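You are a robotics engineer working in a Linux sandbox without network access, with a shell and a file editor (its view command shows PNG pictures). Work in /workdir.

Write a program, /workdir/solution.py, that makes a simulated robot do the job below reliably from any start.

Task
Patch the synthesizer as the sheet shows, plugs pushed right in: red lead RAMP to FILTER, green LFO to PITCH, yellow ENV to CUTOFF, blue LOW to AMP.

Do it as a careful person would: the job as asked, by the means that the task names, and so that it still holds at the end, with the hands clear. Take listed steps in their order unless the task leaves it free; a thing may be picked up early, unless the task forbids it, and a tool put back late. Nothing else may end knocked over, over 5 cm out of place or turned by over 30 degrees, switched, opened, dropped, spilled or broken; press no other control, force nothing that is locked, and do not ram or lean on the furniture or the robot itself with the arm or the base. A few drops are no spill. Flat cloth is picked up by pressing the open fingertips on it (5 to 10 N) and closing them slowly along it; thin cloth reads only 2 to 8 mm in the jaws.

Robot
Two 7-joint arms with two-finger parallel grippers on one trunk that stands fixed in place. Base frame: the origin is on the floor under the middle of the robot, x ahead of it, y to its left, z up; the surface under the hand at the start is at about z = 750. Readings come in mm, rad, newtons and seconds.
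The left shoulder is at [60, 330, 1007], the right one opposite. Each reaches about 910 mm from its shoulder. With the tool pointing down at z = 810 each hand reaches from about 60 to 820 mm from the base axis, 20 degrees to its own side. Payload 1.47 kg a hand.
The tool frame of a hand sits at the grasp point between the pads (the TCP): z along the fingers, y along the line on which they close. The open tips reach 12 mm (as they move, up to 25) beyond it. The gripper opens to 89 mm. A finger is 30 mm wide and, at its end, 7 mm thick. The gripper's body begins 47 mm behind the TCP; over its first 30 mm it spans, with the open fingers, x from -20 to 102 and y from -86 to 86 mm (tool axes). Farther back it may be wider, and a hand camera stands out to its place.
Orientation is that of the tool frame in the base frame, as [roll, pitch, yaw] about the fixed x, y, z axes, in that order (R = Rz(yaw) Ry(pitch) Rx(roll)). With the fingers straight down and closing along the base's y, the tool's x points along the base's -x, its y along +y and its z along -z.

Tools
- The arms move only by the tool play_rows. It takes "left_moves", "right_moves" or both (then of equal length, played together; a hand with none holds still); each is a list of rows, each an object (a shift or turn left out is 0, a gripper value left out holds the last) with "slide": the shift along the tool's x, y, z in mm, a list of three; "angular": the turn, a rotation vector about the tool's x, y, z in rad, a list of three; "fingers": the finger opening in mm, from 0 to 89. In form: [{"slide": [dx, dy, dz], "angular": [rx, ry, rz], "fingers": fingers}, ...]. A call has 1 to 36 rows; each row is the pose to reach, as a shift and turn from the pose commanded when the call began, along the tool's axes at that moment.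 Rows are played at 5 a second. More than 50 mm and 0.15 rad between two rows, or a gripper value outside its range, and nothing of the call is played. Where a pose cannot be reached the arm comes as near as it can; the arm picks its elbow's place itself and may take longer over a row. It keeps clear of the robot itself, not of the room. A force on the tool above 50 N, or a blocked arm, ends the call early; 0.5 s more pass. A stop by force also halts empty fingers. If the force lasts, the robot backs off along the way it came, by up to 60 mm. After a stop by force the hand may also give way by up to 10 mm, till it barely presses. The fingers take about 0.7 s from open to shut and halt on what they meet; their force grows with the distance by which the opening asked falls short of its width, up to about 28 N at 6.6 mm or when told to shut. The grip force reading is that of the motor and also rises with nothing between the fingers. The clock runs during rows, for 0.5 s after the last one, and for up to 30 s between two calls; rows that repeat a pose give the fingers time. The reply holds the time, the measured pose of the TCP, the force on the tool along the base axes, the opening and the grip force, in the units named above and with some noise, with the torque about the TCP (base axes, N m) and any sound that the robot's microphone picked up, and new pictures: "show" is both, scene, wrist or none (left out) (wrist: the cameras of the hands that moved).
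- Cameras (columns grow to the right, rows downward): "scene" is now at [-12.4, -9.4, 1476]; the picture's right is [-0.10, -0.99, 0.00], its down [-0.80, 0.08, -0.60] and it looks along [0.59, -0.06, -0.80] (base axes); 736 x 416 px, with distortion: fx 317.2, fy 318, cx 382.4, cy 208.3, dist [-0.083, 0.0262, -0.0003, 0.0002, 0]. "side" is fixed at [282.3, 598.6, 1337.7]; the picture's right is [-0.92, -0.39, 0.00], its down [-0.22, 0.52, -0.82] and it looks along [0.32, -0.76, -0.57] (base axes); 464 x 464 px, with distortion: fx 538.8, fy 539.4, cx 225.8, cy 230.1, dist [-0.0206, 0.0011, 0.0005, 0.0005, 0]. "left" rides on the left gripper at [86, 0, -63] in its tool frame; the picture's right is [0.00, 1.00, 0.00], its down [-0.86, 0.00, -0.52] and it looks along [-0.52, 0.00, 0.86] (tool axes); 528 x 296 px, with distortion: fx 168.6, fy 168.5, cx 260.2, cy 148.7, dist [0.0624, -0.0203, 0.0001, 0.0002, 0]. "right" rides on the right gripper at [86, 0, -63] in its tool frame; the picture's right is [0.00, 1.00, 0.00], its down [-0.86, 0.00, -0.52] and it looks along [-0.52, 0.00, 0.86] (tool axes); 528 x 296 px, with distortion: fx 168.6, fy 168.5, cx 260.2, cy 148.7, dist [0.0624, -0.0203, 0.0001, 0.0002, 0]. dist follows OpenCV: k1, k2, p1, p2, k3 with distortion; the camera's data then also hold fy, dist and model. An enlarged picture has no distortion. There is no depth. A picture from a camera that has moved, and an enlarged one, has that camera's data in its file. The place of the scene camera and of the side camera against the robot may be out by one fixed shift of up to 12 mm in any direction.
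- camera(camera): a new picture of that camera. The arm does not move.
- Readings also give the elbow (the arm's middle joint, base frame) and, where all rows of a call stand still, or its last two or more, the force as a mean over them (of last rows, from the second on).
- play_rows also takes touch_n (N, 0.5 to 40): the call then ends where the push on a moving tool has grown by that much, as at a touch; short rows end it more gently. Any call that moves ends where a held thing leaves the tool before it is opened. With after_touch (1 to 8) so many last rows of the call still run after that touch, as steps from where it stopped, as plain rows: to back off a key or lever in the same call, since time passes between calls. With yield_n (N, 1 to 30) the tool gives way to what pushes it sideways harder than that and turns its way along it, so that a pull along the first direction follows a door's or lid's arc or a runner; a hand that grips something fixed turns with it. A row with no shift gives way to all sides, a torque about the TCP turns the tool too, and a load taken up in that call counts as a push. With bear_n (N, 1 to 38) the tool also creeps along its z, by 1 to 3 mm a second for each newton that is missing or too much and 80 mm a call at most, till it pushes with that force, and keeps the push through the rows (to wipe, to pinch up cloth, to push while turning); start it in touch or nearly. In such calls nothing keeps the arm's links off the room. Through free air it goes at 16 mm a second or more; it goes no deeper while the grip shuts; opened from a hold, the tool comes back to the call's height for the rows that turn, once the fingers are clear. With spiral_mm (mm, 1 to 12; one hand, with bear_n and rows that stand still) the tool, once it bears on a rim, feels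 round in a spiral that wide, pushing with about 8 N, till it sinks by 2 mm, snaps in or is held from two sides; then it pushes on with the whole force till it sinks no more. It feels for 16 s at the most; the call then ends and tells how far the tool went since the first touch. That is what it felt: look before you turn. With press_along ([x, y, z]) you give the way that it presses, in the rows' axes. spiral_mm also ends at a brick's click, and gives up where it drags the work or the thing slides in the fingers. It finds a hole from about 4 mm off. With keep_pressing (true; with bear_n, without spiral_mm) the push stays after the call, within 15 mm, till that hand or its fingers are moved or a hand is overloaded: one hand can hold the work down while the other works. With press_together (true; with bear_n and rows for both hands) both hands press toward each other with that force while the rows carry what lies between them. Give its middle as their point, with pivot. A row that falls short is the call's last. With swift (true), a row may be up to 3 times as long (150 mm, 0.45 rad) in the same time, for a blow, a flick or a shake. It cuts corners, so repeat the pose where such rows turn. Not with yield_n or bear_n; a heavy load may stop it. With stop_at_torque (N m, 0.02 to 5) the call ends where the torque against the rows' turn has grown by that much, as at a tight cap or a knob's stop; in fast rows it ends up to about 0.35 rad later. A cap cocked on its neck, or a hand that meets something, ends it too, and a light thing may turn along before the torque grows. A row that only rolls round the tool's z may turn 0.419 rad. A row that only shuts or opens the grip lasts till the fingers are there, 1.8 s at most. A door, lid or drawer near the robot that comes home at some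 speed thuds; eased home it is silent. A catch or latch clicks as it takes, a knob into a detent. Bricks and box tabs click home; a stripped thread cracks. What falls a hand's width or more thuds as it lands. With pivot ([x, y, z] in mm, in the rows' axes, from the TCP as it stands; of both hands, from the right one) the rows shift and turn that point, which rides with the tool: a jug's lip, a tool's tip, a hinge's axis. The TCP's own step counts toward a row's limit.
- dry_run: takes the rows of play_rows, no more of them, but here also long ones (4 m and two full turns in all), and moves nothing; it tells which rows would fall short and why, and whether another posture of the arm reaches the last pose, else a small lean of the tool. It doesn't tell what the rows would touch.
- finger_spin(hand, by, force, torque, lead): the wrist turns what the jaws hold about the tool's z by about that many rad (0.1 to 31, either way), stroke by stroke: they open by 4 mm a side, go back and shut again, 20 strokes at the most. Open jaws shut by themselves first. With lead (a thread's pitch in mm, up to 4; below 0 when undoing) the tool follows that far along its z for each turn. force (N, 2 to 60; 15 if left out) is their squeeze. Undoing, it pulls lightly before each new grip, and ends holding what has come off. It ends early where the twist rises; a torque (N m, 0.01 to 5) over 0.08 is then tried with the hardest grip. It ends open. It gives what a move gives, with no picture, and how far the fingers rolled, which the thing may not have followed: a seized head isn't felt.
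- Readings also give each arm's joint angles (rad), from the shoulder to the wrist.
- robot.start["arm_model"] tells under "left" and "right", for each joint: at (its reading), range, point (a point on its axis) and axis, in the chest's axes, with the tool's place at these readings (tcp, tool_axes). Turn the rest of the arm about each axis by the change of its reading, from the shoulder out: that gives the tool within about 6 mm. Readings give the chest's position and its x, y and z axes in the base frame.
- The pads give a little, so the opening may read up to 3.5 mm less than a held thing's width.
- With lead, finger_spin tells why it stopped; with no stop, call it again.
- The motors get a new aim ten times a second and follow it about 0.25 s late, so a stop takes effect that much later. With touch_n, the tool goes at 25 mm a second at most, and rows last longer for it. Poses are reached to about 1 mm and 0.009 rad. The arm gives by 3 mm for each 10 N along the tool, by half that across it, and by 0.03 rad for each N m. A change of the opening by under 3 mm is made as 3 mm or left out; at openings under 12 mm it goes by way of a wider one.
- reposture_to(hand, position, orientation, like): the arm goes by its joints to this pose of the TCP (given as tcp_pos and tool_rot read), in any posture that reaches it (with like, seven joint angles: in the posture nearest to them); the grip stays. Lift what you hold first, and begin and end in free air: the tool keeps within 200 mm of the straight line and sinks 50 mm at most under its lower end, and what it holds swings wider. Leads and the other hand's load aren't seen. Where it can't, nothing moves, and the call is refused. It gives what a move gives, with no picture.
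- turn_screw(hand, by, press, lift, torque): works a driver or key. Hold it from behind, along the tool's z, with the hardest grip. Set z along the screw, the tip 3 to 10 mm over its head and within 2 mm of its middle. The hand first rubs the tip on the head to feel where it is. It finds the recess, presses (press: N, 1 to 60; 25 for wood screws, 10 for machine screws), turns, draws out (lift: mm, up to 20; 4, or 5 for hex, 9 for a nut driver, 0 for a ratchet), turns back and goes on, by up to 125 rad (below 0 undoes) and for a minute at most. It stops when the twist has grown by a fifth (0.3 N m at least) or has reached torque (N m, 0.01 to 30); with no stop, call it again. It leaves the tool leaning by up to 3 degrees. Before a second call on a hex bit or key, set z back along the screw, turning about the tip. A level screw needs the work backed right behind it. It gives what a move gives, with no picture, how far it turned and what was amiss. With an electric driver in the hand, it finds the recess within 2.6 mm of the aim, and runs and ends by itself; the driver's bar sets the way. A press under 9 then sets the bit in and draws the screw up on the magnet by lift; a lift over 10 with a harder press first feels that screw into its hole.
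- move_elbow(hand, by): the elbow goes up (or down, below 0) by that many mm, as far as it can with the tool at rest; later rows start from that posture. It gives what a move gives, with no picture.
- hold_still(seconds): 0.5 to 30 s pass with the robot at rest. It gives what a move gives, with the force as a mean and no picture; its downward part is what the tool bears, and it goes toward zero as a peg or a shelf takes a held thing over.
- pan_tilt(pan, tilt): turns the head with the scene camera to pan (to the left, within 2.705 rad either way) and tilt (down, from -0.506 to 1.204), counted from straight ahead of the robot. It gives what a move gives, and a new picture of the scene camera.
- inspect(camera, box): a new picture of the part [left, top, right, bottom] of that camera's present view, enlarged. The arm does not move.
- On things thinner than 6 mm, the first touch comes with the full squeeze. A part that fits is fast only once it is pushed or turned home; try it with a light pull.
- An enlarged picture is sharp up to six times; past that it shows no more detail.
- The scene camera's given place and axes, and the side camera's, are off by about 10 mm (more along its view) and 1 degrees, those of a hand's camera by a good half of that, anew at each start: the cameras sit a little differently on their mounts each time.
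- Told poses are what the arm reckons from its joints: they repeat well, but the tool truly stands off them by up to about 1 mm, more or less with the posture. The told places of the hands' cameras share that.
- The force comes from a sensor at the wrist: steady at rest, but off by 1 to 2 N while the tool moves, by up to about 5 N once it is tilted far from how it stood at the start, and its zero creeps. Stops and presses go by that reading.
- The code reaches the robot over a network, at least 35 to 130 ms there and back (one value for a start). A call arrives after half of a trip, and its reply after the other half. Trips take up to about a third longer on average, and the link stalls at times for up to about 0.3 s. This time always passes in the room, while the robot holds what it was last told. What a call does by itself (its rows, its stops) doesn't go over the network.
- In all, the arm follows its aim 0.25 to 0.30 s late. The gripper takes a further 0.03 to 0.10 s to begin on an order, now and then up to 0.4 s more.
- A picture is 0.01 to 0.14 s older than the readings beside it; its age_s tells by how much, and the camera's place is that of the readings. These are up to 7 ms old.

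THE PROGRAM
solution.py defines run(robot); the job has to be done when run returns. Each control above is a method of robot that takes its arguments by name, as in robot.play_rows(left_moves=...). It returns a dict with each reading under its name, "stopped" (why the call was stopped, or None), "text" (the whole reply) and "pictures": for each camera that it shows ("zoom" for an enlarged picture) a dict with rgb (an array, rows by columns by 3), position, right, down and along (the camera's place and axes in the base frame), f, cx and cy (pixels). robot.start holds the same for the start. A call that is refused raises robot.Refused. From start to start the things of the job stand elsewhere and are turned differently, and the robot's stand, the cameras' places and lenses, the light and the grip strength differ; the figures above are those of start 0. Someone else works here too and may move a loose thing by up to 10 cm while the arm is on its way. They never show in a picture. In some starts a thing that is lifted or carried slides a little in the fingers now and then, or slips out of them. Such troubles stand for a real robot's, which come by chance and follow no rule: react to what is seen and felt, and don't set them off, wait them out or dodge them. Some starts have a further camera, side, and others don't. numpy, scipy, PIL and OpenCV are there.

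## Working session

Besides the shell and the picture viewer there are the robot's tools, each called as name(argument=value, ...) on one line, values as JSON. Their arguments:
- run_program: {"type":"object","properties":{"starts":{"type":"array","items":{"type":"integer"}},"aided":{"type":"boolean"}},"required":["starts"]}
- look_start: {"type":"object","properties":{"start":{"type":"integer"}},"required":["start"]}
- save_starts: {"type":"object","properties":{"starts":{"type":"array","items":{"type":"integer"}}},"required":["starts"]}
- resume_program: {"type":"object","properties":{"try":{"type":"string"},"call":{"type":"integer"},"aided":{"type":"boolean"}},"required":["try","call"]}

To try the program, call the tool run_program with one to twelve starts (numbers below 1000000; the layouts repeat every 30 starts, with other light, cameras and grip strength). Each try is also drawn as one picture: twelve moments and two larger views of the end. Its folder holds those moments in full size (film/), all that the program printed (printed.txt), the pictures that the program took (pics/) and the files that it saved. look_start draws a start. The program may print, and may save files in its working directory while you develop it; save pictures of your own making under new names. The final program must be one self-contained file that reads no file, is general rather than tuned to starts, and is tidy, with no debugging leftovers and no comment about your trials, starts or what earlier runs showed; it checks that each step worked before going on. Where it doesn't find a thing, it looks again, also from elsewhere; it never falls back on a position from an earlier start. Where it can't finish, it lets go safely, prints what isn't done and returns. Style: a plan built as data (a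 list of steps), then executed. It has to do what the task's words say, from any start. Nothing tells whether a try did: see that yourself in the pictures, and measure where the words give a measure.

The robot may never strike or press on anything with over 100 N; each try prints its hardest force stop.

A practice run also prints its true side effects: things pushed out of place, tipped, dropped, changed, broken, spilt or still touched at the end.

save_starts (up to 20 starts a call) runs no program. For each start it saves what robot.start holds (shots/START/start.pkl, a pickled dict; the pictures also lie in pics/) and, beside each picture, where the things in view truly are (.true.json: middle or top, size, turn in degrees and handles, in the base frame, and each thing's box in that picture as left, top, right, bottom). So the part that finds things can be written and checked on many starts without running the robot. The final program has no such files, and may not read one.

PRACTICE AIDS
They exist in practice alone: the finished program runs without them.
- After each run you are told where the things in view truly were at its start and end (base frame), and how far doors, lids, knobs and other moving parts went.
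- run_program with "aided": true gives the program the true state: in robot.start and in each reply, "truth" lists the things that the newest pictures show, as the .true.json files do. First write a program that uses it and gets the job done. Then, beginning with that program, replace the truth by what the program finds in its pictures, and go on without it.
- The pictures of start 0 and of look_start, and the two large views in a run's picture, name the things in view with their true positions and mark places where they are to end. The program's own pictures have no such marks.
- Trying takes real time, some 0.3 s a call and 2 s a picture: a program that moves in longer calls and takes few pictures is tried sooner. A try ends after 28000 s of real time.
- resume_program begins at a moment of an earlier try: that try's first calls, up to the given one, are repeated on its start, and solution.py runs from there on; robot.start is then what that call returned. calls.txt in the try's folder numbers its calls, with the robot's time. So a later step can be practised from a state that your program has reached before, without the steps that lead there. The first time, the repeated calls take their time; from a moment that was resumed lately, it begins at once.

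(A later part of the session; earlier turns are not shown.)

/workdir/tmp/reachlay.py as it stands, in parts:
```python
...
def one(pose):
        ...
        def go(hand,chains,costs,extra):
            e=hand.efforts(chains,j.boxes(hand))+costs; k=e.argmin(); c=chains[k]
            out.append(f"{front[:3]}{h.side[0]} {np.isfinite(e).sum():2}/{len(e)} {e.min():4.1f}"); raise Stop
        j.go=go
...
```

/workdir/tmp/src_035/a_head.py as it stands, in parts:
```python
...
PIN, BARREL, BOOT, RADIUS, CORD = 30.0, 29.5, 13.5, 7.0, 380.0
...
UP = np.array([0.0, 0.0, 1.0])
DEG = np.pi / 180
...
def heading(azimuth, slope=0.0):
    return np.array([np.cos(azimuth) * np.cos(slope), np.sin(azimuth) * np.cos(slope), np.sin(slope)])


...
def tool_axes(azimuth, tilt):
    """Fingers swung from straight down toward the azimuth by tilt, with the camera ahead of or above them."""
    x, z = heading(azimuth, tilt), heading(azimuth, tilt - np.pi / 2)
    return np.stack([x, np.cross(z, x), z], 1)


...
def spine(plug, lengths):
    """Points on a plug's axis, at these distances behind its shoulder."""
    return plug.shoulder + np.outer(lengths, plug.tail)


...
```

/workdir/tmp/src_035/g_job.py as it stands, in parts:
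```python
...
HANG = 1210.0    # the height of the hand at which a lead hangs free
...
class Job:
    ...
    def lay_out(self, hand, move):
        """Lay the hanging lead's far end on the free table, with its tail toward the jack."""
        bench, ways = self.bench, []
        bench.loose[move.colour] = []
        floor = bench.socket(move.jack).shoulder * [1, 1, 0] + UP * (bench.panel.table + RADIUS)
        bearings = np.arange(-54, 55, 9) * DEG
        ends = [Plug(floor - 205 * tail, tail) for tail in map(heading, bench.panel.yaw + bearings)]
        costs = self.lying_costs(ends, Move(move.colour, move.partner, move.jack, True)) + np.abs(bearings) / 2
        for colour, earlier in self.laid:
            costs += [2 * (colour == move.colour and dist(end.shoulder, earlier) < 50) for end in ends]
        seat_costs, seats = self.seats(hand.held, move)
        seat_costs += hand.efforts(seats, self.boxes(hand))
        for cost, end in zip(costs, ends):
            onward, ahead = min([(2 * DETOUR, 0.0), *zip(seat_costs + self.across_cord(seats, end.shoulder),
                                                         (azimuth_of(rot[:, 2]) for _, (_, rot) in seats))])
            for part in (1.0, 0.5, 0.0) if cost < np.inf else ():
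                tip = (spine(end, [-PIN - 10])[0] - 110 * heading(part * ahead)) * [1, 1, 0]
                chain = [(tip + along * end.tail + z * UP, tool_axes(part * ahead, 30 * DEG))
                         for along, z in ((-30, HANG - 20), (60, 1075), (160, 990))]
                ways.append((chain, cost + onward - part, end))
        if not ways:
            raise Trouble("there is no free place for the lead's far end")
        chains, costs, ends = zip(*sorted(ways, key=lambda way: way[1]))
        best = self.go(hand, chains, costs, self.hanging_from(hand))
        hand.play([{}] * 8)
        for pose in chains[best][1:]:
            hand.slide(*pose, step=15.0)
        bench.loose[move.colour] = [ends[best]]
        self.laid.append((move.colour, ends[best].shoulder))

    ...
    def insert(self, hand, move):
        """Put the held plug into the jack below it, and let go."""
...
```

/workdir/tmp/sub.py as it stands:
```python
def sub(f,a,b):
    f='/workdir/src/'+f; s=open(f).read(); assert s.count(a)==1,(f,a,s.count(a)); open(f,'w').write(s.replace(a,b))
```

```bash
cd /workdir; cat src/a_head.py src/b_arm.py
```

```text
"""Patch the synthesizer: each plug is taken across its barrel, turned upright and pushed into its jack.

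Lengths are in mm, angles in rad, forces in N. The panel frame has its origin in the LFO jack,
x away from the player, y to the player's left and z up.
"""
from collections import Counter, namedtuple
from functools import lru_cache
from itertools import cycle, product

import cv2
import numpy as np
from scipy.ndimage import map_coordinates
from scipy.optimize import least_squares
from scipy.spatial import cKDTree
from scipy.spatial.transform import Rotation as Rot

PATCH = [("red", "RAMP", "FILTER"), ("green", "LFO", "PITCH"), ("yellow", "ENV", "CUTOFF"), ("blue", "LOW", "AMP")]

# The synthesizer and its leads.
ROWS = [("RAMP", "PULSE", "LFO", "ENV", "LOW"), ("PITCH", "FILTER", "GATE", "CUTOFF", "AMP")]
JACKS = {name: np.array([-47.0 * i, 90.0 - 45.0 * j, 0.0]) for i, row in enumerate(ROWS) for j, name in enumerate(row)}
TABLE_Z, CASE_HEIGHT = 750.0, 56.0
CASE_FRONT, CASE_BACK, CASE_SIDE, CHEEK_Y = -84.0, 86.0, 129.0, 124.0
PIN, BARREL, BOOT, RADIUS, CORD = 30.0, 29.5, 13.5, 7.0, 380.0

SIDES = {"left": 1, "right": -1}
GENTLE = 4.0  # the force that counts as a touch
UP = np.array([0.0, 0.0, 1.0])
DEG = np.pi / 180

Box = namedtuple("Box", "centre axes half")
Plug = namedtuple("Plug", "shoulder tail")  # where the pin meets the barrel, and the unit vector toward the cord


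class Trouble(Exception):
    """A step did not go as planned; it may be tried again after a fresh look."""


class Refusal(Trouble):
    """The robot did not take a call, and nothing moved."""


# ---------------------------------------------------------------- geometry

def unit(v):
    return v / np.maximum(np.linalg.norm(v, axis=-1, keepdims=True), 1e-9)


def dist(a, b):
    return np.linalg.norm(np.asarray(a) - b, axis=-1)


def wrap(angle):
    return (angle + np.pi) % (2 * np.pi) - np.pi


def heading(azimuth, slope=0.0):
    return np.array([np.cos(azimuth) * np.cos(slope), np.sin(azimuth) * np.cos(slope), np.sin(slope)])


def azimuth_of(v):
    return np.arctan2(v[1], v[0])


def turn(vector):
    return Rot.from_rotvec(vector).as_matrix()


def turn_between(a, b):
    """The rotation vector that takes the axes a to the axes b."""
    return Rot.from_matrix(b @ a.T).as_rotvec()


def tool_axes(azimuth, tilt):
    """Fingers swung from straight down toward the azimuth by tilt, with the camera ahead of or above them."""
    x, z = heading(azimuth, tilt), heading(azimuth, tilt - np.pi / 2)
    return np.stack([x, np.cross(z, x), z], 1)


def box_between(low, high, origin=np.zeros(3), axes=np.eye(3)):
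    low, high = np.array(low, float), np.array(high, float)
    return Box(origin + axes @ (low + high) / 2, axes, (high - low) / 2)


def rod(a, b, radius):
    along = unit(b - a)
    across = unit(np.cross(along, UP if abs(along[2]) < 0.9 else [0.0, 1.0, 0.0]))
    return Box((a + b) / 2, np.stack([along, across, np.cross(along, across)], 1),
               np.array([dist(a, b) / 2, radius, radius]))


def gaps(points, boxes):
    """For each point a lower bound of its distance to the boxes; below zero inside of one."""
    points = np.asarray(points, np.float32)
    flat = points.reshape(-1, 3).T
    gap = np.full(flat.shape[1], 1e3, np.float32)
    for centre, axes, half in boxes:
        local = np.abs(axes.T.astype(np.float32) @ flat - (centre @ axes).astype(np.float32)[:, None])
        gap = np.minimum(gap, (local - half.astype(np.float32)[:, None]).max(0))
    return gap.reshape(points.shape[:-1])


def skin(near, far, step):
    """Points on the solid between two rectangles, each given as (x0, x1, y0, y1, z)."""
    near, far = np.array(near, float), np.array(far, float)
    size = np.maximum(near[[1, 3]] - near[[0, 2]], far[[1, 3]] - far[[0, 2]])
    counts = np.ceil(np.append(size, np.abs(far - near).max()) / step).astype(int) + 1
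    grid = np.array(list(product(*(np.linspace(0, 1, n) for n in counts))))
    u, v, w = grid[((grid == 0) | (grid == 1)).any(1)].T
    x0, x1, y0, y1, z = near[:, None] + (far - near)[:, None] * w
    return np.stack([x0 + (x1 - x0) * u, y0 + (y1 - y0) * v, z], 1)


PAD_HALF, PAD_END = 16.0, 24.5
PALM = np.vstack([skin((-22, 22, -51, 51, -47), (-38, 38, -51, 51, -160), 17),
                  skin((-57, -33, -17, 17, -80), (-57, -33, -17, 17, -121), 14),
                  skin((85, 95, -14, 14, -64), (70, 108, -14, 14, -86), 14),
                  skin((70, 108, -14, 14, -86), (30, 75, -14, 14, -122), 14)])


@lru_cache(maxsize=None)
def hull(opening):
    """Points on the hand, in the tool frame, for openings of up to 40."""
    y = opening / 2
    finger = np.vstack([skin((-PAD_HALF, PAD_HALF, y, y + 7, PAD_END), (-PAD_HALF, PAD_HALF, y, y + 12, 17), 8),
                        skin((-PAD_HALF, PAD_HALF, y, y + 12, 17), (-PAD_HALF, PAD_HALF, y, y + 14, -22), 13),
                        skin((-12, 12, y, y + 14, -22), (-12, 12, y + 30, y + 52, -42), 12),
                        skin((-12, 12, y + 30, y + 52, -42), (-12, 12, y + 30, y + 52, -54), 12)])
    return np.vstack([finger, finger * [1, -1, 1], PALM])


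def placed(points, pos, rot):
    """Points of the tool frame in the base frame, for one pose or many."""
    return np.asarray(pos)[..., None, :] + points @ np.swapaxes(rot, -1, -2)


def plug_in_hand(lean, depth, start):
    """A plug between the pads, in the tool frame.

    Its tail is turned by lean from the camera's side toward the wrist. The pads begin at start
    behind its shoulder and reach past its axis by depth.
    """
    tail = np.array([np.cos(lean), 0.0, -np.sin(lean)])
    past = np.sign(np.cos(lean)) * np.array([np.sin(lean), 0.0, np.cos(lean)])
    corners = np.array([[-PAD_HALF, 0.0, PAD_END], [PAD_HALF, 0.0, PAD_END]])
    return Plug(((corners @ tail).min() - start) * tail + ((corners @ past).max() - depth) * past, tail)


def middle(plug):
    return plug.shoulder + plug.tail * BARREL / 2


def spine(plug, lengths):
    """Points on a plug's axis, at these distances behind its shoulder."""
    return plug.shoulder + np.outer(lengths, plug.tail)


def end_for_end(plug):
    return Plug(plug.shoulder + plug.tail * BARREL, -plug.tail)


def underside(plug):
    """The height of a lying plug's lowest point."""
    return (spine(plug, (-PIN, 0, BARREL))[:, 2] - (3.0, RADIUS, RADIUS)).min()


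def pose_for(held, plug, across):
    """The tool pose that puts a plug held as `held` onto `plug`, with the tool's y toward `across`."""
    def frame(tail, y):
        y = unit(y - tail * (y @ tail))
        return np.stack([tail, y, np.cross(tail, y)], 1)
    rot = frame(plug.tail, across) @ frame(held.tail, np.array([0.0, 1.0, 0.0])).T
    return plug.shoulder - rot @ held.shoulder, rot


# ---------------------------------------------------------------- arms

class Arm:
    """Kinematics of one arm, for many postures at once."""

    SEEDS = np.array([[-1.3, -0.4, -1.0, 0.9, -2.9, 0.4, -2.9], [1.3, 1.0, 1.0, 2.5, 2.9, 1.8, 2.9]])
    STRAIGHT_ELBOW, LINK_RADIUS = 2.72, np.repeat([65.0, 62.0, 46.0], 5)

    def __init__(self, start, side):
        model = start["arm_model"][side]
        axes, origin = np.array(start["chest axes"]).T, np.array(start["chest position"])
        self.at = np.array(model["at"])
        self.low, self.high = np.array(model["range"]).T
        self.high[3] = min(self.high[3], self.STRAIGHT_ELBOW + 0.1)
        self.point = np.array(model["point"]) @ axes.T + origin
        self.axis = unit(np.array(model["axis"]) @ axes.T)
        self.tcp = axes @ model["tcp"] + origin
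        self.tool = Rot.from_matrix(axes @ np.array(model["tool_axes"]).T).as_matrix()
        self.random = np.random.default_rng(0)

    def forward(self, q):
        """The tool's position and axes, and each joint's point and axis."""
        q = np.atleast_2d(q) - self.at
        rot, shift = np.tile(np.eye(3), (len(q), 1, 1)), np.zeros((len(q), 3))
        points, axes = np.empty((len(q), 7, 3)), np.empty((len(q), 7, 3))
        for i, (point, axis) in enumerate(zip(self.point, self.axis)):
            points[:, i], axes[:, i] = rot @ point + shift, rot @ axis
            k, a = np.cross(np.eye(3), axis), q[:, i, None, None]
            rot = rot @ (np.eye(3) + np.sin(a) * k + (1 - np.cos(a)) * (k @ k))
            shift = points[:, i] - rot @ point
        return rot @ self.tcp + shift, rot @ self.tool, points, axes

    def links(self, points):
        """Centres of the balls, of LINK_RADIUS, that cover the arm."""
        chain, t = points[:, [1, 3, 4, 6], None], np.linspace(0, 1, 5)[:, None]
        return (chain[:, :-1] * (1 - t) + chain[:, 1:] * t).reshape(len(points), -1, 3)

    def solve(self, pos, rot, seeds, rounds):
        """Damped least squares from each seed, shunning the joint limits; also tells which ones arrived."""
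        q, low, high = np.array(seeds, float), self.low + 0.12, self.high - 0.12
        for k in range(rounds + 1):
            p, r, points, axes = self.forward(q)
            error = np.hstack([(pos - p) / 300, Rot.from_matrix(rot @ r.transpose(0, 2, 1)).as_rotvec()])
            if k == rounds:
                return q, np.abs(error).max(1) < 3e-3
            jac = np.concatenate([np.cross(axes, p[:, None] - points) / 300, axes], 2)
            push = 0.3 * (np.maximum(low + 0.35 - q, 0) - np.maximum(q - high + 0.35, 0)) * (k < rounds - 4)
            rest = error - np.einsum("nij,ni->nj", jac, push)
            gram = jac.transpose(0, 2, 1) @ jac + 1e-4 * np.eye(6)
            step = push + (jac @ np.linalg.solve(gram, rest[..., None]))[..., 0]
            q = np.clip(q + step / np.maximum(1, np.abs(step).max(1, keepdims=True) / 0.4), low, high)

    def strain(self, q):
        """A cost for joints near their limits, a swung-out elbow and a wrist bent the wrong way."""
        room = np.minimum(q - self.low, self.high - q)
        return (4 * np.maximum(0.4 - room, 0).sum(-1) + 0.5 * np.abs(q[..., 2]) ** 2
                + 4 * np.maximum(0.35 - q[..., 5], 0))

    def postures(self, chains, now, tries):
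        """Postures along chains of poses, from `now` and random seeds: the chain's index and its postures."""
        pos = np.array([[p for p, _ in chain] for chain in chains])
        rot = np.array([[r for _, r in chain] for chain in chains])
        index = np.repeat(np.arange(len(chains)), tries + 1)
        q = self.random.uniform(*self.SEEDS, (len(index), 7))
        q[::tries + 1] = now
        q, ok = self.solve(pos[index, -1], rot[index, -1], q, 28)
        index, path = index[ok], q[ok, None]
        for k in range(pos.shape[1] - 2, -1, -1):
            if not len(index):
                return index, np.empty((0, pos.shape[1], 7))
            q, ok = self.solve(pos[index, k], rot[index, k], path[:, 0], 12)
            ok &= np.abs(q - path[:, 0]).max(1) < 0.5 + dist(pos[index, k], pos[index, k + 1]) / 250
            index, path = index[ok], np.concatenate([q[:, None], path], 1)[ok]
        return index, path


class Hand:
    """One hand of the robot: its readings and its moves. `held` is the plug in it, in the tool frame."""

    COARSE = hull(40)[::3]

    def __init__(self, link, side):
        self.link, self.side, self.sign = link, side, SIDES[side]
        self.arm = Arm(link.robot.start, side)
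        self.camera = Camera(link, side, link.robot.start["pictures"][side], self)
        self.held, self.width = None, 0.0

    def read(self, name):
        return np.array(self.link.now[f"{self.side}_{name}"], float)

    @property
    def pose(self):
        return self.read("tcp_pos"), Rot.from_euler("xyz", self.read("tool_rot")).as_matrix()

    @property
    def joints(self):
        return self.read("joint angles")

    @property
    def plug(self):
        pos, rot = self.pose
        return Plug(pos + rot @ self.held.shoulder, rot @ self.held.tail)

    def take(self, plug):
        """Note that this plug is held; the pads keep it in the plane between them."""
        pos, rot = self.pose
        tail = unit(plug.tail @ rot * [1, 0, 1])
        self.held = Plug((middle(plug) - pos) @ rot * [1, 0, 1] - tail * BARREL / 2, tail)
        self.width = self.read("opening")

    def boxes(self):
        """The room that this arm takes up."""
        pos, rot, points, _ = self.arm.forward(self.joints)
        chain = points[0, [1, 3, 4, 6]]
        return [rod(a, b, 55.0) for a, b in zip(chain, chain[1:])] + [
            box_between((-45, -65, -160), (105, 65, 25), pos[0], rot[0])]

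    def command(self, name, **arguments):
        """Make a call that moves this hand; tell whether it was stopped."""
        reply = self.link.call(name, **arguments)
        if self.held is not None and self.read("opening") < 0.5 * self.width:
            self.held = None
            raise Trouble(f"the lead slipped out of the {self.side} hand")
        return bool(reply["stopped"])

    def play(self, rows, **options):
        return self.command("play_rows", **{f"{self.side}_moves": rows}, **options)

    def slide(self, goal, axes=None, step=30.0, touch=None):
        """Go straight to a pose, or only till a touch of that many N; tell whether something stopped the hand."""
        pos, rot = self.pose
        shift, swing = (goal - pos) @ rot, np.zeros(3) if axes is None else turn_between(rot, axes) @ rot
        count = int(max(min(np.linalg.norm(shift) / step, 34), np.linalg.norm(swing) / 0.1)) + 1
        rows = [{"slide": (shift * k / count).tolist(), "angular": (swing * k / count).tolist()}
                for k in range(1, count + 1)]
        return self.play(rows + rows[-1:], **({"touch_n": touch} if touch else {}))

    def shift(self, by, **options):
        return self.slide(self.pose[0] + by, **options)

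    def feel_to(self, goal, axes=None, touch=GENTLE):
        """Go straight to a pose through what should be free air."""
        if self.slide(goal, axes, step=12.0, touch=touch):
            raise Trouble(f"the {self.side} hand met something on its way")
        if dist(self.pose[0], goal) > 6:
            raise Trouble(f"the {self.side} hand fell short of its goal")

    def press(self, force, spiral):
        """Press straight down, feeling round for a hole; tell whether one was found."""
        return self.play([{}] * 4, bear_n=force, spiral_mm=spiral, press_along=(-UP @ self.pose[1]).tolist())

    def grip(self, opening):
        if opening:
            self.held = None
        self.play([{"fingers": opening}] * 4)
        return float(self.read("opening"))

    def swing(self, q):
        """Go by the joints to a posture."""
        pos, rot, _, _ = self.arm.forward(q)
        stopped = self.command("reposture_to", hand=self.side, position=pos[0].tolist(), like=q.tolist(),
                               orientation=Rot.from_matrix(rot[0]).as_euler("xyz").tolist())
        if stopped or dist(self.pose[0], pos[0]) > 15:
            raise Trouble(f"the {self.side} arm was stopped on its way")

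    def room(self, q, boxes, points=None):
        """How far arm and hand stay from the boxes, for postures in an array of any shape."""
        pos, rot, joints, _ = self.arm.forward(q.reshape(-1, 7))
        gap = (gaps(self.arm.links(joints), boxes) - self.arm.LINK_RADIUS).min(1)
        if points is not None:
            gap = np.minimum(gap, gaps(placed(points, pos, rot), boxes).min(1))
        return gap.reshape(q.shape[:-1])

    def line_cost(self, a, b, boxes, extra):
        """The cost of straight joint moves from postures a to postures b; 100 and more where they hit something.

        extra(positions, axes) adds a cost for poses of the tool on the way.
        """
        a, b = np.broadcast_arrays(np.atleast_2d(a), np.atleast_2d(b))
        t = np.linspace(0, 1, 12)[1:, None]
        q = a[:, None] * (1 - t) + b[:, None] * t
        points = self.COARSE if self.held is None else np.vstack([self.COARSE, spine(self.held, (-PIN, 0))])
        gap, least = self.room(q, boxes, points).min(1), min(self.room(self.joints, boxes, points) - 1, 5)
        cost = 0.5 * np.linalg.norm(b - a, axis=1) + np.maximum(35 - gap, 0) / 10 + 100 * (gap < least)
        pos, rot, _, _ = self.arm.forward(q.reshape(-1, 7))
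        return cost + extra(pos, rot).reshape(q.shape[:2]).max(1)

    def route(self, goals, costs, boxes, extra):
        """The best of the goal postures, and the way there: straight, or by one posture in between."""
        now = self.joints
        near = np.argsort(costs + 0.5 * np.linalg.norm(goals - now, axis=1))[:60]
        total = costs[near] + self.line_cost(now, goals[near], boxes, extra)
        best, way = near[total.argmin()], []
        if total.min() > costs[near[0]] + 0.5 * np.linalg.norm(goals[near[0]] - now) + 1:
            random = self.arm.random
            pick = random.choice(np.append(near[:8], best), 240)
            via = now + (goals[pick] - now) * random.uniform(0.2, 0.8, (240, 1)) + random.normal(0, 0.3, (240, 7))
            via = np.clip(via, self.arm.low + 0.15, self.arm.high - 0.15)
            around = (costs[pick] + self.line_cost(now, via, boxes, extra)
                      + self.line_cost(via, goals[pick], boxes, extra) + 0.3)
            if around.min() < total.min():
                best, way, total = pick[around.argmin()], [via[around.argmin()]], around
        if total.min() >= 100:
            raise Trouble(f"the {self.side} arm has no free way to its goal")
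        return best, way + [goals[best]]

    def reach(self, chains, boxes, tries=10):
        """Postures that follow chains of poses with the arm in the clear: chain index, postures and cost."""
        index, path = self.arm.postures(chains, self.joints, tries) if len(chains) else ([], [])
        if not len(index):
            return np.empty(0, int), np.empty((0, 1, 7)), np.empty(0)
        gap = self.room(path, boxes).min(1)
        cost = self.arm.strain(path).max(1) + np.maximum(30 - gap, 0) / 15
        clear = (gap > 0) & (self.room(path[:, 0], boxes, self.COARSE) > 10)
        return index[clear], path[clear], cost[clear]

    def efforts(self, chains, boxes):
        """The cost of each chain of poses in its best posture; infinite where there is none."""
        index, _, cost = self.reach(chains, boxes)
        best = np.full(len(chains), np.inf)
        np.minimum.at(best, index, cost)
        return best

    def travel(self, chains, costs, boxes, extra):
        """Go to the first pose of the best chain of poses, and give that chain's index."""
        index, path, cost = self.reach(chains, boxes, max(16, 40 // max(len(chains), 1)))
        if not len(index):
            raise Trouble(f"the {self.side} hand cannot reach its goal")
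        cost = cost + np.asarray(costs, float)[index]
        for parts in (1, 2, 3, 3, 3):
            best, way = self.route(path[:, 0], cost, boxes, extra)
            try:
                for q in way:
                    for part in np.linspace(self.joints, q, parts + 1)[1:]:
                        self.swing(part)
            except Refusal:
                cost[np.abs(path[:, 0] - way[-1]).max(1) < 0.3] += parts - 1
            else:
                self.play([{}])
                return index[best]
        raise Trouble(f"the {self.side} arm was refused every way to its goal")


class Link:
    """The robot and its latest readings."""

    def __init__(self, robot):
        self.robot, self.now, self.last = robot, dict(robot.start), {}

    def call(self, name, **arguments):
        try:
            reply = getattr(self.robot, name)(**arguments)
        except self.robot.Refused as refusal:
            raise Refusal(f"{name} was refused: {refusal}") from None
        self.last = reply
        self.now.update(reply)
        return reply

    def heard(self, sound):
        """Whether the microphone picked up this sound during the last call."""
        return sound in str(self.last.get("heard"))
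```

```bash
cd /workdir; sed -n 245,315p src/g_job.py; cat src/f_bench.py; cat dev/mock.py | head -150
```

```text
    # ---- planning

    def seats(self, held, move):
        """Poses that seat a held plug and leave the fingers a way out: their costs, and chains that lead to them.

        A lead's loop falls ahead of the hand that brings its second plug, and should not cover a jack still needed.
        """
        bench, costs, chains = self.bench, [], []
        case, things = bench.case() + bench.furniture(), bench.things(bench.socket(move.jack))
        things += plug_boxes(bench.socket(move.partner)) * move.tied
        loop_weight = (3 if move.tied else 0.5) * (move.colour != PATCH[-1][0])
        for azimuth in np.arange(-105, 106, 7.5) * DEG:
            pos, rot = pose_for(held, bench.socket(move.jack), heading(bench.panel.yaw + azimuth - np.pi / 2))
            points = placed(hull(RELEASE), pos + np.outer((0, 0.5, 1), way_out(rot)), rot)
            gap = min(gaps(points, things).min(), 3 * gaps(points, case).min())
            if gap > 2:
                refused = sum(jack == move.jack and way @ forward(rot) > 0.9 for jack, way in self.refusals)
                astray = max(abs(azimuth - loop_side(move)) - 40 * DEG, 0)
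                costs.append(max(12 - gap, 0) / 4 + loop_weight * astray + min(refused, 2))
                chains.append([(pos + HOVER * UP, rot), (pos, rot)])
        return np.array(costs), chains

    def seat_cost(self, hand, lean, move):
        """The cost of going on to the jack with a plug held at this lean; DETOUR at the most."""
        costs, chains = self.seats(plug_in_hand(lean, 6.0, PAD_START), move)
        return min([DETOUR, *(costs + hand.efforts(chains, self.bench.obstacles()))])

    def missed(self, plug):
        """The hands that have failed to take this plug."""
        return [hand for place, hand in self.misses if dist(place, middle(plug)) < 18]

    def best_grasp(self, hands, plugs, move):
        """The best way for one of the hands to take one of the plugs, straight to the jack if it can; or None.

        A lead that may run under the synthesizer is left to the hand on its side, so that the other can help.
        """
        bench, ways = self.bench, []
        for plug in plugs:
            pads = spine(plug, (5, 20, 35))[:, None] + np.outer((-12, 0, 12), unit(np.cross(plug.tail, UP)))
            cost = 6 * bench.crowding(pads.reshape(-1, 3), move.colour, 14) + 2 * len(self.missed(plug))
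            floor, boxes = min(bench.panel.table, underside(plug)) + 0.3, bench.case() + bench.things(plug)
            ways += [(cost + more, plug, grip) for more, grip in grips_for(plug, boxes, floor)]
        grasps = []
        for hand in hands:
            efforts = hand.efforts([grip_chain(grip, plug) for _, plug, grip in ways], self.boxes(hand))
            seat_cost = lru_cache(None)(lambda lean: self.seat_cost(hand, lean, move))
            for (cost, plug, grip), effort in zip(ways, efforts):
                if effort < np.inf:
                    across = not move.tied and hand.sign * bench.panel.to_panel(plug.shoulder)[1] < -20
                    onward = seat_cost(grip.lean) if grip.start == PAD_START else DETOUR
                    cost += effort + onward + 3 * across + 2 * (hand in self.missed(plug))
                    grasps.append(Grasp(cost, hand, plug, grip, onward < DETOUR))
        return min(grasps, key=lambda grasp: grasp.cost, default=None)

    def lying_costs(self, plugs, move):
        """How poor each of these places on the table is for a plug that is to be taken up for this move."""
        bench, grip = self.bench, Grip(12 * DEG, PAD_START, 0.0, 28, 6.0)
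        chains = [grip_chain(grip, plug) for plug in plugs]
        costs = np.min([hand.efforts(chains, bench.obstacles()) + self.seat_cost(hand, grip.lean, move)
                        for hand in self.hands], 0)
        for i, plug in enumerate(plugs):
            line = spine(plug, np.linspace(-PIN, 90, 7))
            edge = min(line[:, :2].min(0) - (bench.edge, bench.wall + 120))
            gap = gaps(line, bench.case()).min()
            costs[i] += 5 * bench.crowding(line, move.colour, 50) + max(30 - edge, 0) / 20 + max(80 - gap, 0) / 15
            costs[i] += np.inf if edge < 0 or gap < 10 else 0
        return costs

    # ---- taking hold



# ---------------------------------------------------------------- the table as a whole

SHEET_HALF, SHEET_LENGTH, SHEET_LEAN = 212.0, 300.0, 27 * DEG
# The squares of the sheet's legend: how far left of its middle and how far up its face they are.
LEGEND = {"red": (177.0, 60.0), "green": (-21.0, 60.0), "yellow": (177.0, 27.0), "blue": (-21.0, 27.0)}
LOOP = 230.0  # how high above the panel a lead's loop may stand
WALL_AWAY, EDGE_AWAY = 540.0, 335.0  # the table reaches at least so far right of the synthesizer and before it


def find_sheet(silhouettes, table):
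    """The middle of the sheet's foot and its axes (into it, left, up its face); None if its legend is not seen."""
    view, squares = silhouettes["red"].view, {colour: np.array([0.0, *at]) for colour, at in LEGEND.items()}
    height = table + squares["red"][2] * np.cos(SHEET_LEAN)
    reds, greens = (view.on_level(silhouettes[colour].cores()[0][:25], height) for colour in ("red", "green"))
    best, sheet = 8.0, None
    for red, green in product(reds, greens):
        yaw = azimuth_of(red - green) - np.pi / 2
        if abs(dist(red, green) - dist(squares["red"], squares["green"])) < 18 and abs(yaw) < 45 * DEG:
            axes = turn(UP * yaw) @ turn([0.0, SHEET_LEAN, 0.0])
            foot = (red + green - axes @ (squares["red"] + squares["green"])) / 2
            score = sum(min(-silhouettes[c].depth((foot + axes @ at)[None])[0], 8.0) for c, at in squares.items())
            if score > best:
                best, sheet = score, (foot, axes)
    return sheet


def covers(view, corners):
    """A test of whether a pixel shows the solid with these corners."""
    outline = cv2.convexHull(view.project(corners).astype(np.float32))
    return lambda pixel: cv2.pointPolygonTest(outline, (float(pixel[0]), float(pixel[1])), False) >= 0


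def plug_boxes(plug):
    return [rod(*spine(plug, (0, BARREL)), RADIUS), rod(*spine(plug, (-PIN, BARREL + BOOT)), 4.0)]


class Bench:
    """What stands and lies on the table.

    entered maps the jacks that a plug was brought to, and seated those that it still stands in, to its colour;
    home holds those that it is right in. Loose plugs and cords are kept by colour.
    wall is the least y, and edge the least x, that the table is known to reach.
    """

    def __init__(self, wall):
        self.panel, self.sheet, self.wall, self.edge = Panel(), None, wall, 0.0
        self.entered, self.seated, self.home, self.loose, self.cords = {}, {}, set(), {}, {}

    def vacate(self, jack):
        self.entered.pop(jack, None)
        self.seated.pop(jack, None)
        self.home.discard(jack)

    def socket(self, jack):
        """A plug as it stands when it is right in."""
        return Plug(self.panel.to_base(JACKS[jack]), UP)

    def boot(self, jack):
        """Where the cord leaves a plug in this jack."""
        return self.socket(jack).shoulder + (BARREL + BOOT) * UP

    def furniture(self):
        """The table, the wall and the robot's mast."""
        return [box_between((-400, -2000, 0), (2000, 2000, self.panel.table)),
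                box_between((-2000, -2000, 0), (2000, self.wall, 2500)), box_between((-150, -70, 0), (40, 70, 1600))]

    def case(self):
        cheeks = [self.panel.box((CASE_FRONT, y - 5, -CASE_HEIGHT), (CASE_BACK, y + 5, 2)) for y in (-CHEEK_Y, CHEEK_Y)]
        return cheeks + [self.panel.box((CASE_FRONT, -CASE_SIDE, -CASE_HEIGHT), (CASE_BACK, CASE_SIDE, 0))]

    def things(self, without=None):
        """The knobs, the sheet and the plugs, but for one."""
        boxes = [self.panel.box((45, -96, 0), (69, 96, 19))]
        if self.sheet is not None:
            boxes.append(box_between((0, -SHEET_HALF, 0), (200, SHEET_HALF, SHEET_LENGTH), *self.sheet))
        for plug in [self.socket(jack) for jack in self.seated] + sum(self.loose.values(), []):
            if without is None or dist(middle(plug), middle(without)) > 5:
                boxes += plug_boxes(plug)
        return boxes

    def obstacles(self):
        if self.panel.pose is None:
            return self.furniture() + [box_between((300, -2000, 0), (2000, 2000, TABLE_Z + 120))]
        return self.furniture() + self.case() + self.things()

    def loops(self):
        """The room in which the cords of the seated plugs may stand up."""
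        jacks = np.array([JACKS[jack] for jack in self.seated])
        return [self.panel.box(jacks.min(0) - (60, 60, 0), jacks.max(0) + (60, 60, LOOP))] if self.seated else []

    def floor(self, point):
        """The height of the panel or the table below a point."""
        on_case = (np.abs(self.panel.to_panel(point)[:2]) < (CASE_BACK, CASE_SIDE)).all()
        return self.panel.z if on_case else self.panel.table

    def crowding(self, points, colour, room):
        """From 0 to 1: how near the other leads come to these points, seen from above."""
        others = [cord for other, cord in self.cords.items() if other != colour]
        return max(1 - min(cord.query(points[:, :2])[0].min() for cord in others) / room, 0.0)

    def spot(self, silhouette):
        """What may be loose plugs in a silhouette, as (likeness, plug) with the likeliest first."""
        panel, view = self.panel, silhouette.view
        taken = [covers(view, around(middle(self.socket(jack)) + 6 * UP, 9, 9, 22)) for jack in self.seated]
        if self.sheet is not None:
            face = np.array([(0, y, z) for y in (-SHEET_HALF, SHEET_HALF) for z in (12, SHEET_LENGTH)])
            taken.append(covers(view, placed(face, *self.sheet)))
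        on_panel = covers(view, panel.to_base(around(UP * RADIUS, CASE_BACK, CASE_SIDE)))

        def level(pixel):
            return None if any(test(pixel) for test in taken) else panel.z if on_panel(pixel) else panel.table

        return [(likeness, plug) for likeness, plug in spot_plugs(silhouette, level) if abs(plug.shoulder[1]) < 720]

    def propped(self, silhouette, plug):
        """A plug on the table that has no room to lie flat stands on its pin, held up by its cord."""
        if underside(plug) > self.panel.table + 20 or gaps(spine(plug, [BARREL + BOOT]), self.case())[0] > 5:
            return plug
        return max(plug, fit_plug([silhouette], plug, lying_on(self.panel.table, 2.0, 0.3))[0], key=silhouette.likeness)

    def find_leads(self, view):
        """Note the sheet, the loose plugs and the cords that a view of the whole table shows."""
        table = self.panel.table
        silhouettes = {colour: Silhouette(view, colour, self.panel.to_base(np.zeros(3))) for colour in COLOURS}
        self.sheet = find_sheet(silhouettes, table) or self.sheet
        for colour, silhouette in silhouettes.items():
            ends = 2 - list(self.seated.values()).count(colour)
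            spotted = self.spot(silhouette)[:ends] if ends else []
            self.loose[colour] = [self.propped(silhouette, plug) if ends == 1 else plug
                                  for likeness, plug in spotted if likeness > LIKE_A_PLUG]
            heights = (3,) if ends == 2 else (3, 30, 60)
            self.cords[colour] = cKDTree(np.vstack([silhouette.spread(table + z)[:, :2] for z in heights]))

    def check_seated(self, view):
        """See in a view of the panel which plugs stand in their jacks, and which of them have come up."""
        silhouettes = {colour: Silhouette(view, colour, self.panel.to_base(np.zeros(3))) for colour in COLOURS}

        def stands(jack, lift):
            plug, colour = self.socket(jack), self.entered[jack]
            side, _ = silhouettes[colour].bearings(plug)
            points = spine(plug, lift + np.linspace(1, BARREL - 2, 10))[:, None] + np.outer((-4, -2, 0, 2, 4), side)
            shown = silhouettes[colour].depth(points) < 0
            hidden = np.any([silhouettes[other].depth(points) < 1 for other in COLOURS if other != colour], 0)
            return (~shown & ~hidden).sum() <= 0.45 * shown.sum() + 2

        self.seated = {jack: colour for jack, colour in self.entered.items()
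                       if any(stands(jack, lift) for lift in (0, 10, 20))}
        self.home = {jack for jack in self.home if stands(jack, 0)}
import os; os.environ['OMP_NUM_THREADS']='1'; os.environ['OPENBLAS_NUM_THREADS']='1'
import sys; sys.path.insert(0,'/workdir/dev')
from lib import *
PARTS=['a_head.py','b_arm.py','c_view.py','d_panel.py','e_plugs.py','f_bench.py','g_job.py']+os.environ.get('X','').split()
def trial(n):
    G=build(PARTS); globals().update({k:v for k,v in G.items() if k!='run'})
    S=pickle.load(open(f'/workdir/shots/{n}/start.pkl','rb'))
    T=[t for f in glob.glob(f'/workdir/shots/{n}/pics/*.true.json') for t in json.load(open(f))['things']]
    sy=[t for t in T if t['name']=='patch synthesizer']
    if not sy: return f'{n} no synth'
    pose=np.array([*sy[0]['centre'][:2],(sy[0]['yaw']+90)*DEG]); loose={}
    for c in COLOURS:
        ts={tuple(t['centre']):t for t in T if t['name']==c+' plug'}.values()
        loose[c]=[Plug(np.array([*t['centre'][:2],757.])-6.5*heading((t['yaw']-90)*DEG),heading((t['yaw']-90)*DEG)) for t in ts]
        if not loose[c]: loose[c]=[Plug(np.array([pose[0]-60,pose[1]+(230 if c in('red','green') else -230)+k,757.]),heading(0)) for k in (0,42)]
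    out=[f'== {n} {pose*[1,1,57]}']
    class Robot:
        class Refused(Exception): pass
        def __init__(s):
            s.start=S; s.arm={h:Arm(S,h) for h in SIDES}; s.q={h:np.array(S[h+'_joint angles']) for h in SIDES}; s.op={h:89 for h in SIDES}
        def reply(s,**k):
            r=dict(stopped=None,**k)
            for h in SIDES:
                p,R,_,_=s.arm[h].forward(s.q[h]); r.update({h+'_tcp_pos':p[0],h+'_tool_rot':Rot.from_matrix(R[0]).as_euler('xyz'),h+'_joint angles':s.q[h],h+'_opening':s.op[h]})
            return r
        def reposture_to(s,hand,position,orientation,like):
            s.n=getattr(s,'n',0)+1
            d=np.abs(np.array(like)-s.q[hand]).max()
            s.q[hand]=np.array(like); out[-1]+=f' ~{d:.1f}'; return s.reply()
        def play_rows(s,left_moves=None,right_moves=None,**k):
            h='left' if left_moves else 'right'; p,R,_,_=s.arm[h].forward(s.q[h]); rows=left_moves or right_moves; assert len(rows)<=36
            for r in rows:
                if 'fingers' in r: s.op[h]=r['fingers'] or 14
            for r in rows[::-4][::-1]:
                if 'slide' in r:
                    q,ok=s.arm[h].solve(p+R[0]@r['slide'],R@turn(r.get('angular',[0,0,0])),s.q[h][None],8)
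                    if ok[0]: s.q[h]=q[0]
                    else: out[-1]+=' SHORT'; break
            r=s.reply(**({'heard':'snap pop'} if k.get('touch_n',0)>20 else {}))
            if k.get('touch_n') and len(rows)>1 and r[h+'_tcp_pos'][2]<p[0][2] and s.op[h]==14 and r[h+'_tcp_pos'][2]<790: r['stopped']='touch'
            return r
    def calibrate(j):
        j.bench.panel.pose=pose; j.bench.edge,j.bench.wall=pose[:2]-(335,540); j.ready=True; j.bench.sheet=(np.array([max(pose[0]+185,max(p.shoulder[0] for ps in loose.values() for p in ps)+60),pose[1]-150,750]),turn([0,27*DEG,0])); j.bench.loose=loose
    def survey(j):
        for h in j.hands: j.park(h)
        j.bench.cords={c:cKDTree(np.vstack([np.empty((0,2))]+[spine(p,np.arange(-30,200,8))[:,:2] for p in ps])) for c,ps in loose.items()}
    Job.calibrate,Job.survey=calibrate,survey; Job.find_hole=lambda j,h,p,r:(h.slide(p,r),1); Job.aim=lambda j,h,m:j.refusals.append((m.jack,UP)) or pose_for(h.held,j.bench.socket(m.jack),h.pose[1][:,1]); Camera.look=lambda *a:None
    G['Silhouette']=lambda *a:None; G['spot_plugs']=lambda *a:[]; G['measure_plug']=lambda s,g,b:g[0]
    def hook(name,after):
        f=getattr(Job,name)
        def g(j,*a): r=f(j,*a); after(j,r,*a); return r
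        setattr(Job,name,g)
    def grasped(j,g,*a): j.g=g
    def picked(j,r,_,m): g=j.g; out.append(f'  {m.jack:6} {g.hand.side[0]} {g.plug.shoulder[:2].round()} {azimuth_of(g.plug.tail)/DEG:.0f} lean {g.grip.lean/DEG:.0f} {g.grip[3:] if g.grip[3:]!=(28,6) else ""}{"" if g.grip.start==5 else g.grip.start} c{g.cost:.1f}{"" if g.direct else " RELOC"}')
    def laid(j,tip,h,m):
        e=loose[m.colour][0]; loose[m.colour]=[Plug(e.shoulder+25*e.tail,e.tail)]; out[-1]+=f' lay {(azimuth_of(e.tail)-pose[2])/DEG:.0f}'
    def carried(j,r,h,*a): out[-1]+=f' az {(azimuth_of(h.pose[1][:,2])-pose[2])/DEG:.0f}'
    pd=Job.put_down
    def put(j,h,m):
        c=m.colour; held=h.held; pd(j,h,m); h.held=held; p=h.plug; h.held=None; loose[c]=[Plug(np.array([*p.shoulder[:2],757]),p.tail)]+loose[c]
    Job.put_down=put
    done=set()
    def inserted(j,r,h,m):
        if os.environ.get('U') and not m.tied and m.colour not in done: done.add(m.colour); loose[m.colour]=[]
    hook('insert',inserted); hook('unplug',lambda j,h,m:out.append(f'  UNPLUG {m.jack} {h.side[0]} {h.pose[0].round()}'))
    hook('best_grasp',grasped); hook('pick_up',picked); hook('lay_out',laid); hook('carry',carried)
    G['print']=lambda s:out.append('  !! '+s)
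    t=time.time(); G['run'](Robot()); out[-1]+=f' {time.time()-t:.0f}s'
    return '\n'.join(out)
if __name__=='__main__':
    from multiprocessing import Pool
    with Pool(2) as p:
        for r in p.imap(trial,[int(a) for a in sys.argv[1:]]): print(r,flush=True)
```

```bash
cd /workdir; cat tmp/sub.py; python3 - <<'E'
import sys; sys.path.insert(0,'tmp')
from sub import sub
sub('g_job.py','''            for part in (1.0, 0.5, 0.0) if cost < np.inf else ():
                tip = (spine(end, [-PIN - 10])[0] - 110 * heading(part * ahead)) * [1, 1, 0]
                chain = [(tip + along * end.tail + z * UP, tool_axes(part * ahead, 30 * DEG))
                         for along, z in ((-30, HANG - 20), (60, 1075), (160, 990))]
                ways.append((chain, cost + onward - part, end))
''','''            inward = -hand.sign * 40 * DEG
            turns = ((ahead, 0.0), (ahead / 2, 0.5), (0.0, 1.0), (inward, 3.0), (2 * inward, 4.0))
            for azimuth, more in turns if cost < np.inf else ():
                tip = (spine(end, [-PIN - 10])[0] - 110 * heading(azimuth)) * [1, 1, 0]
                chain = [(tip + along * end.tail + z * UP, tool_axes(azimuth, 30 * DEG))
                         for along, z in ((-30, HANG - 20), (60, 1075), (160, 990))]
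                ways.append((chain, cost + onward + more, end))
''')
E
sed -i 's/out.append(f"{front\[:3\]}{h.side\[0\]} {np.isfinite(e).sum():2}\/{len(e)} {e.min():4.1f}")/out.append(f"{front[:3]}{h.side[0]} {np.isfinite(e).sum():2} {e.min():4.1f} a{azimuth_of(c[0][1][:,2])\/DEG:4.0f} b{azimuth_of(c[1][0]-c[0][0])\/DEG:4.0f}")/' tmp/reachlay.py; time python3 tmp/reachlay.py
```

```text
def sub(f,a,b):
    f='/workdir/src/'+f; s=open(f).read(); assert s.count(a)==1,(f,a,s.count(a)); open(f,'w').write(s.replace(a,b))
(503, -82) FILl 27  1.3 a -95 b   3 | FILr 18  3.3 a -72 b  48 | PITl 32  2.0 a-102 b   3 | PITr 19  5.3 a   0 b  30 | CUTl 14  7.3 a -40 b -33 | CUTr 26  2.3 a 100 b  -6 | AMPl 11  7.2 a -40 b -42 | AMPr 26  2.3 a 108 b -24
(500, -140) FILl 30  0.8 a -97 b   0 | FILr 22  2.1 a -75 b  27 | PITl 28  1.8 a -97 b   0 | PITr 20  3.7 a -75 b   0 | CUTl 12  8.6 a -40 b -45 | CUTr 28  3.4 a  98 b -27 | AMPl 10  8.5 a -40 b -54 | AMPr 21  3.8 a  98 b -45
(500, 0) FILl 33  0.4 a-103 b  -6 | FILr 15  6.0 a  80 b   3 | PITl 26  2.7 a -96 b  -6 | PITr 16  7.5 a  40 b  30 | CUTl 18  4.1 a  69 b -51 | CUTr 26  2.6 a  92 b -15 | AMPl 19  5.8 a   0 b -51 | AMPr 25  1.5 a  99 b -15
(500, 80) FILl 28  1.4 a -92 b   6 | FILr 16  6.1 a  80 b  24 | PITl 28  3.1 a -92 b   6 | PITr  8  8.8 a  80 b  51 | CUTl 23  2.7 a  81 b -30 | CUTr 22  0.4 a 103 b   6 | AMPl 19  2.8 a  73 b -12 | AMPr 23  0.3 a 111 b   6
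(540, -139) FILl 32  0.5 a -96 b   2 | FILr 27  1.3 a -81 b  -7 | PITl 36  1.6 a -96 b   2 | PITr 25  2.3 a -73 b   2 | CUTl 13  7.3 a -40 b -43 | CUTr 30  1.9 a  99 b  -7 | AMPl 12  6.7 a -40 b -43 | AMPr 29  2.1 a 107 b -16
(560, 60) FILl 35  0.6 a -96 b  -6 | FILr 20  5.2 a -18 b  39 | PITl 33  1.5 a -96 b  -6 | PITr 14  7.1 a -10 b  48 | CUTl 32  1.3 a  77 b -15 | CUTr 37  1.0 a  92 b  -6 | AMPl 29  1.9 a  62 b -15 | AMPr 35  0.2 a  99 b  -6
(600, -120) FILl 44  0.3 a -77 b   6 | FILr 45  0.4 a -77 b  -3 | PITl 50  1.3 a -92 b   6 | PITr 41  1.5 a -69 b   6 | CUTl 18  4.9 a  28 b -48 | CUTr 47  0.5 a 103 b   6 | AMPl 17  4.9 a  21 b -48 | AMPr 45  0.6 a 111 b   6
(690, -130) FILl 61  0.1 a -88 b  -6 | FILr 64  1.3 a -51 b  12 | PITl 63  1.0 a -81 b  -6 | PITr 60  1.4 a -58 b  12 | CUTl 46  3.5 a  24 b -42 | CUTr 65  0.8 a  92 b  -6 | AMPl 41  3.5 a  17 b -51 | AMPr 64  0.1 a  84 b  -6
(690, 80) FILl 65  0.1 a -69 b   6 | FILr 54  1.9 a -32 b  42 | PITl 65  1.0 a -69 b   6 | PITr 42  3.2 a -24 b  42 | CUTl 62  1.3 a  51 b -21 | CUTr 60  0.2 a  81 b   6 | AMPl 55  1.2 a  51 b -21 | AMPr 59  0.2 a  81 b   6
real	0m18.016s
user	0m31.598s
sys	0m0.183s
```

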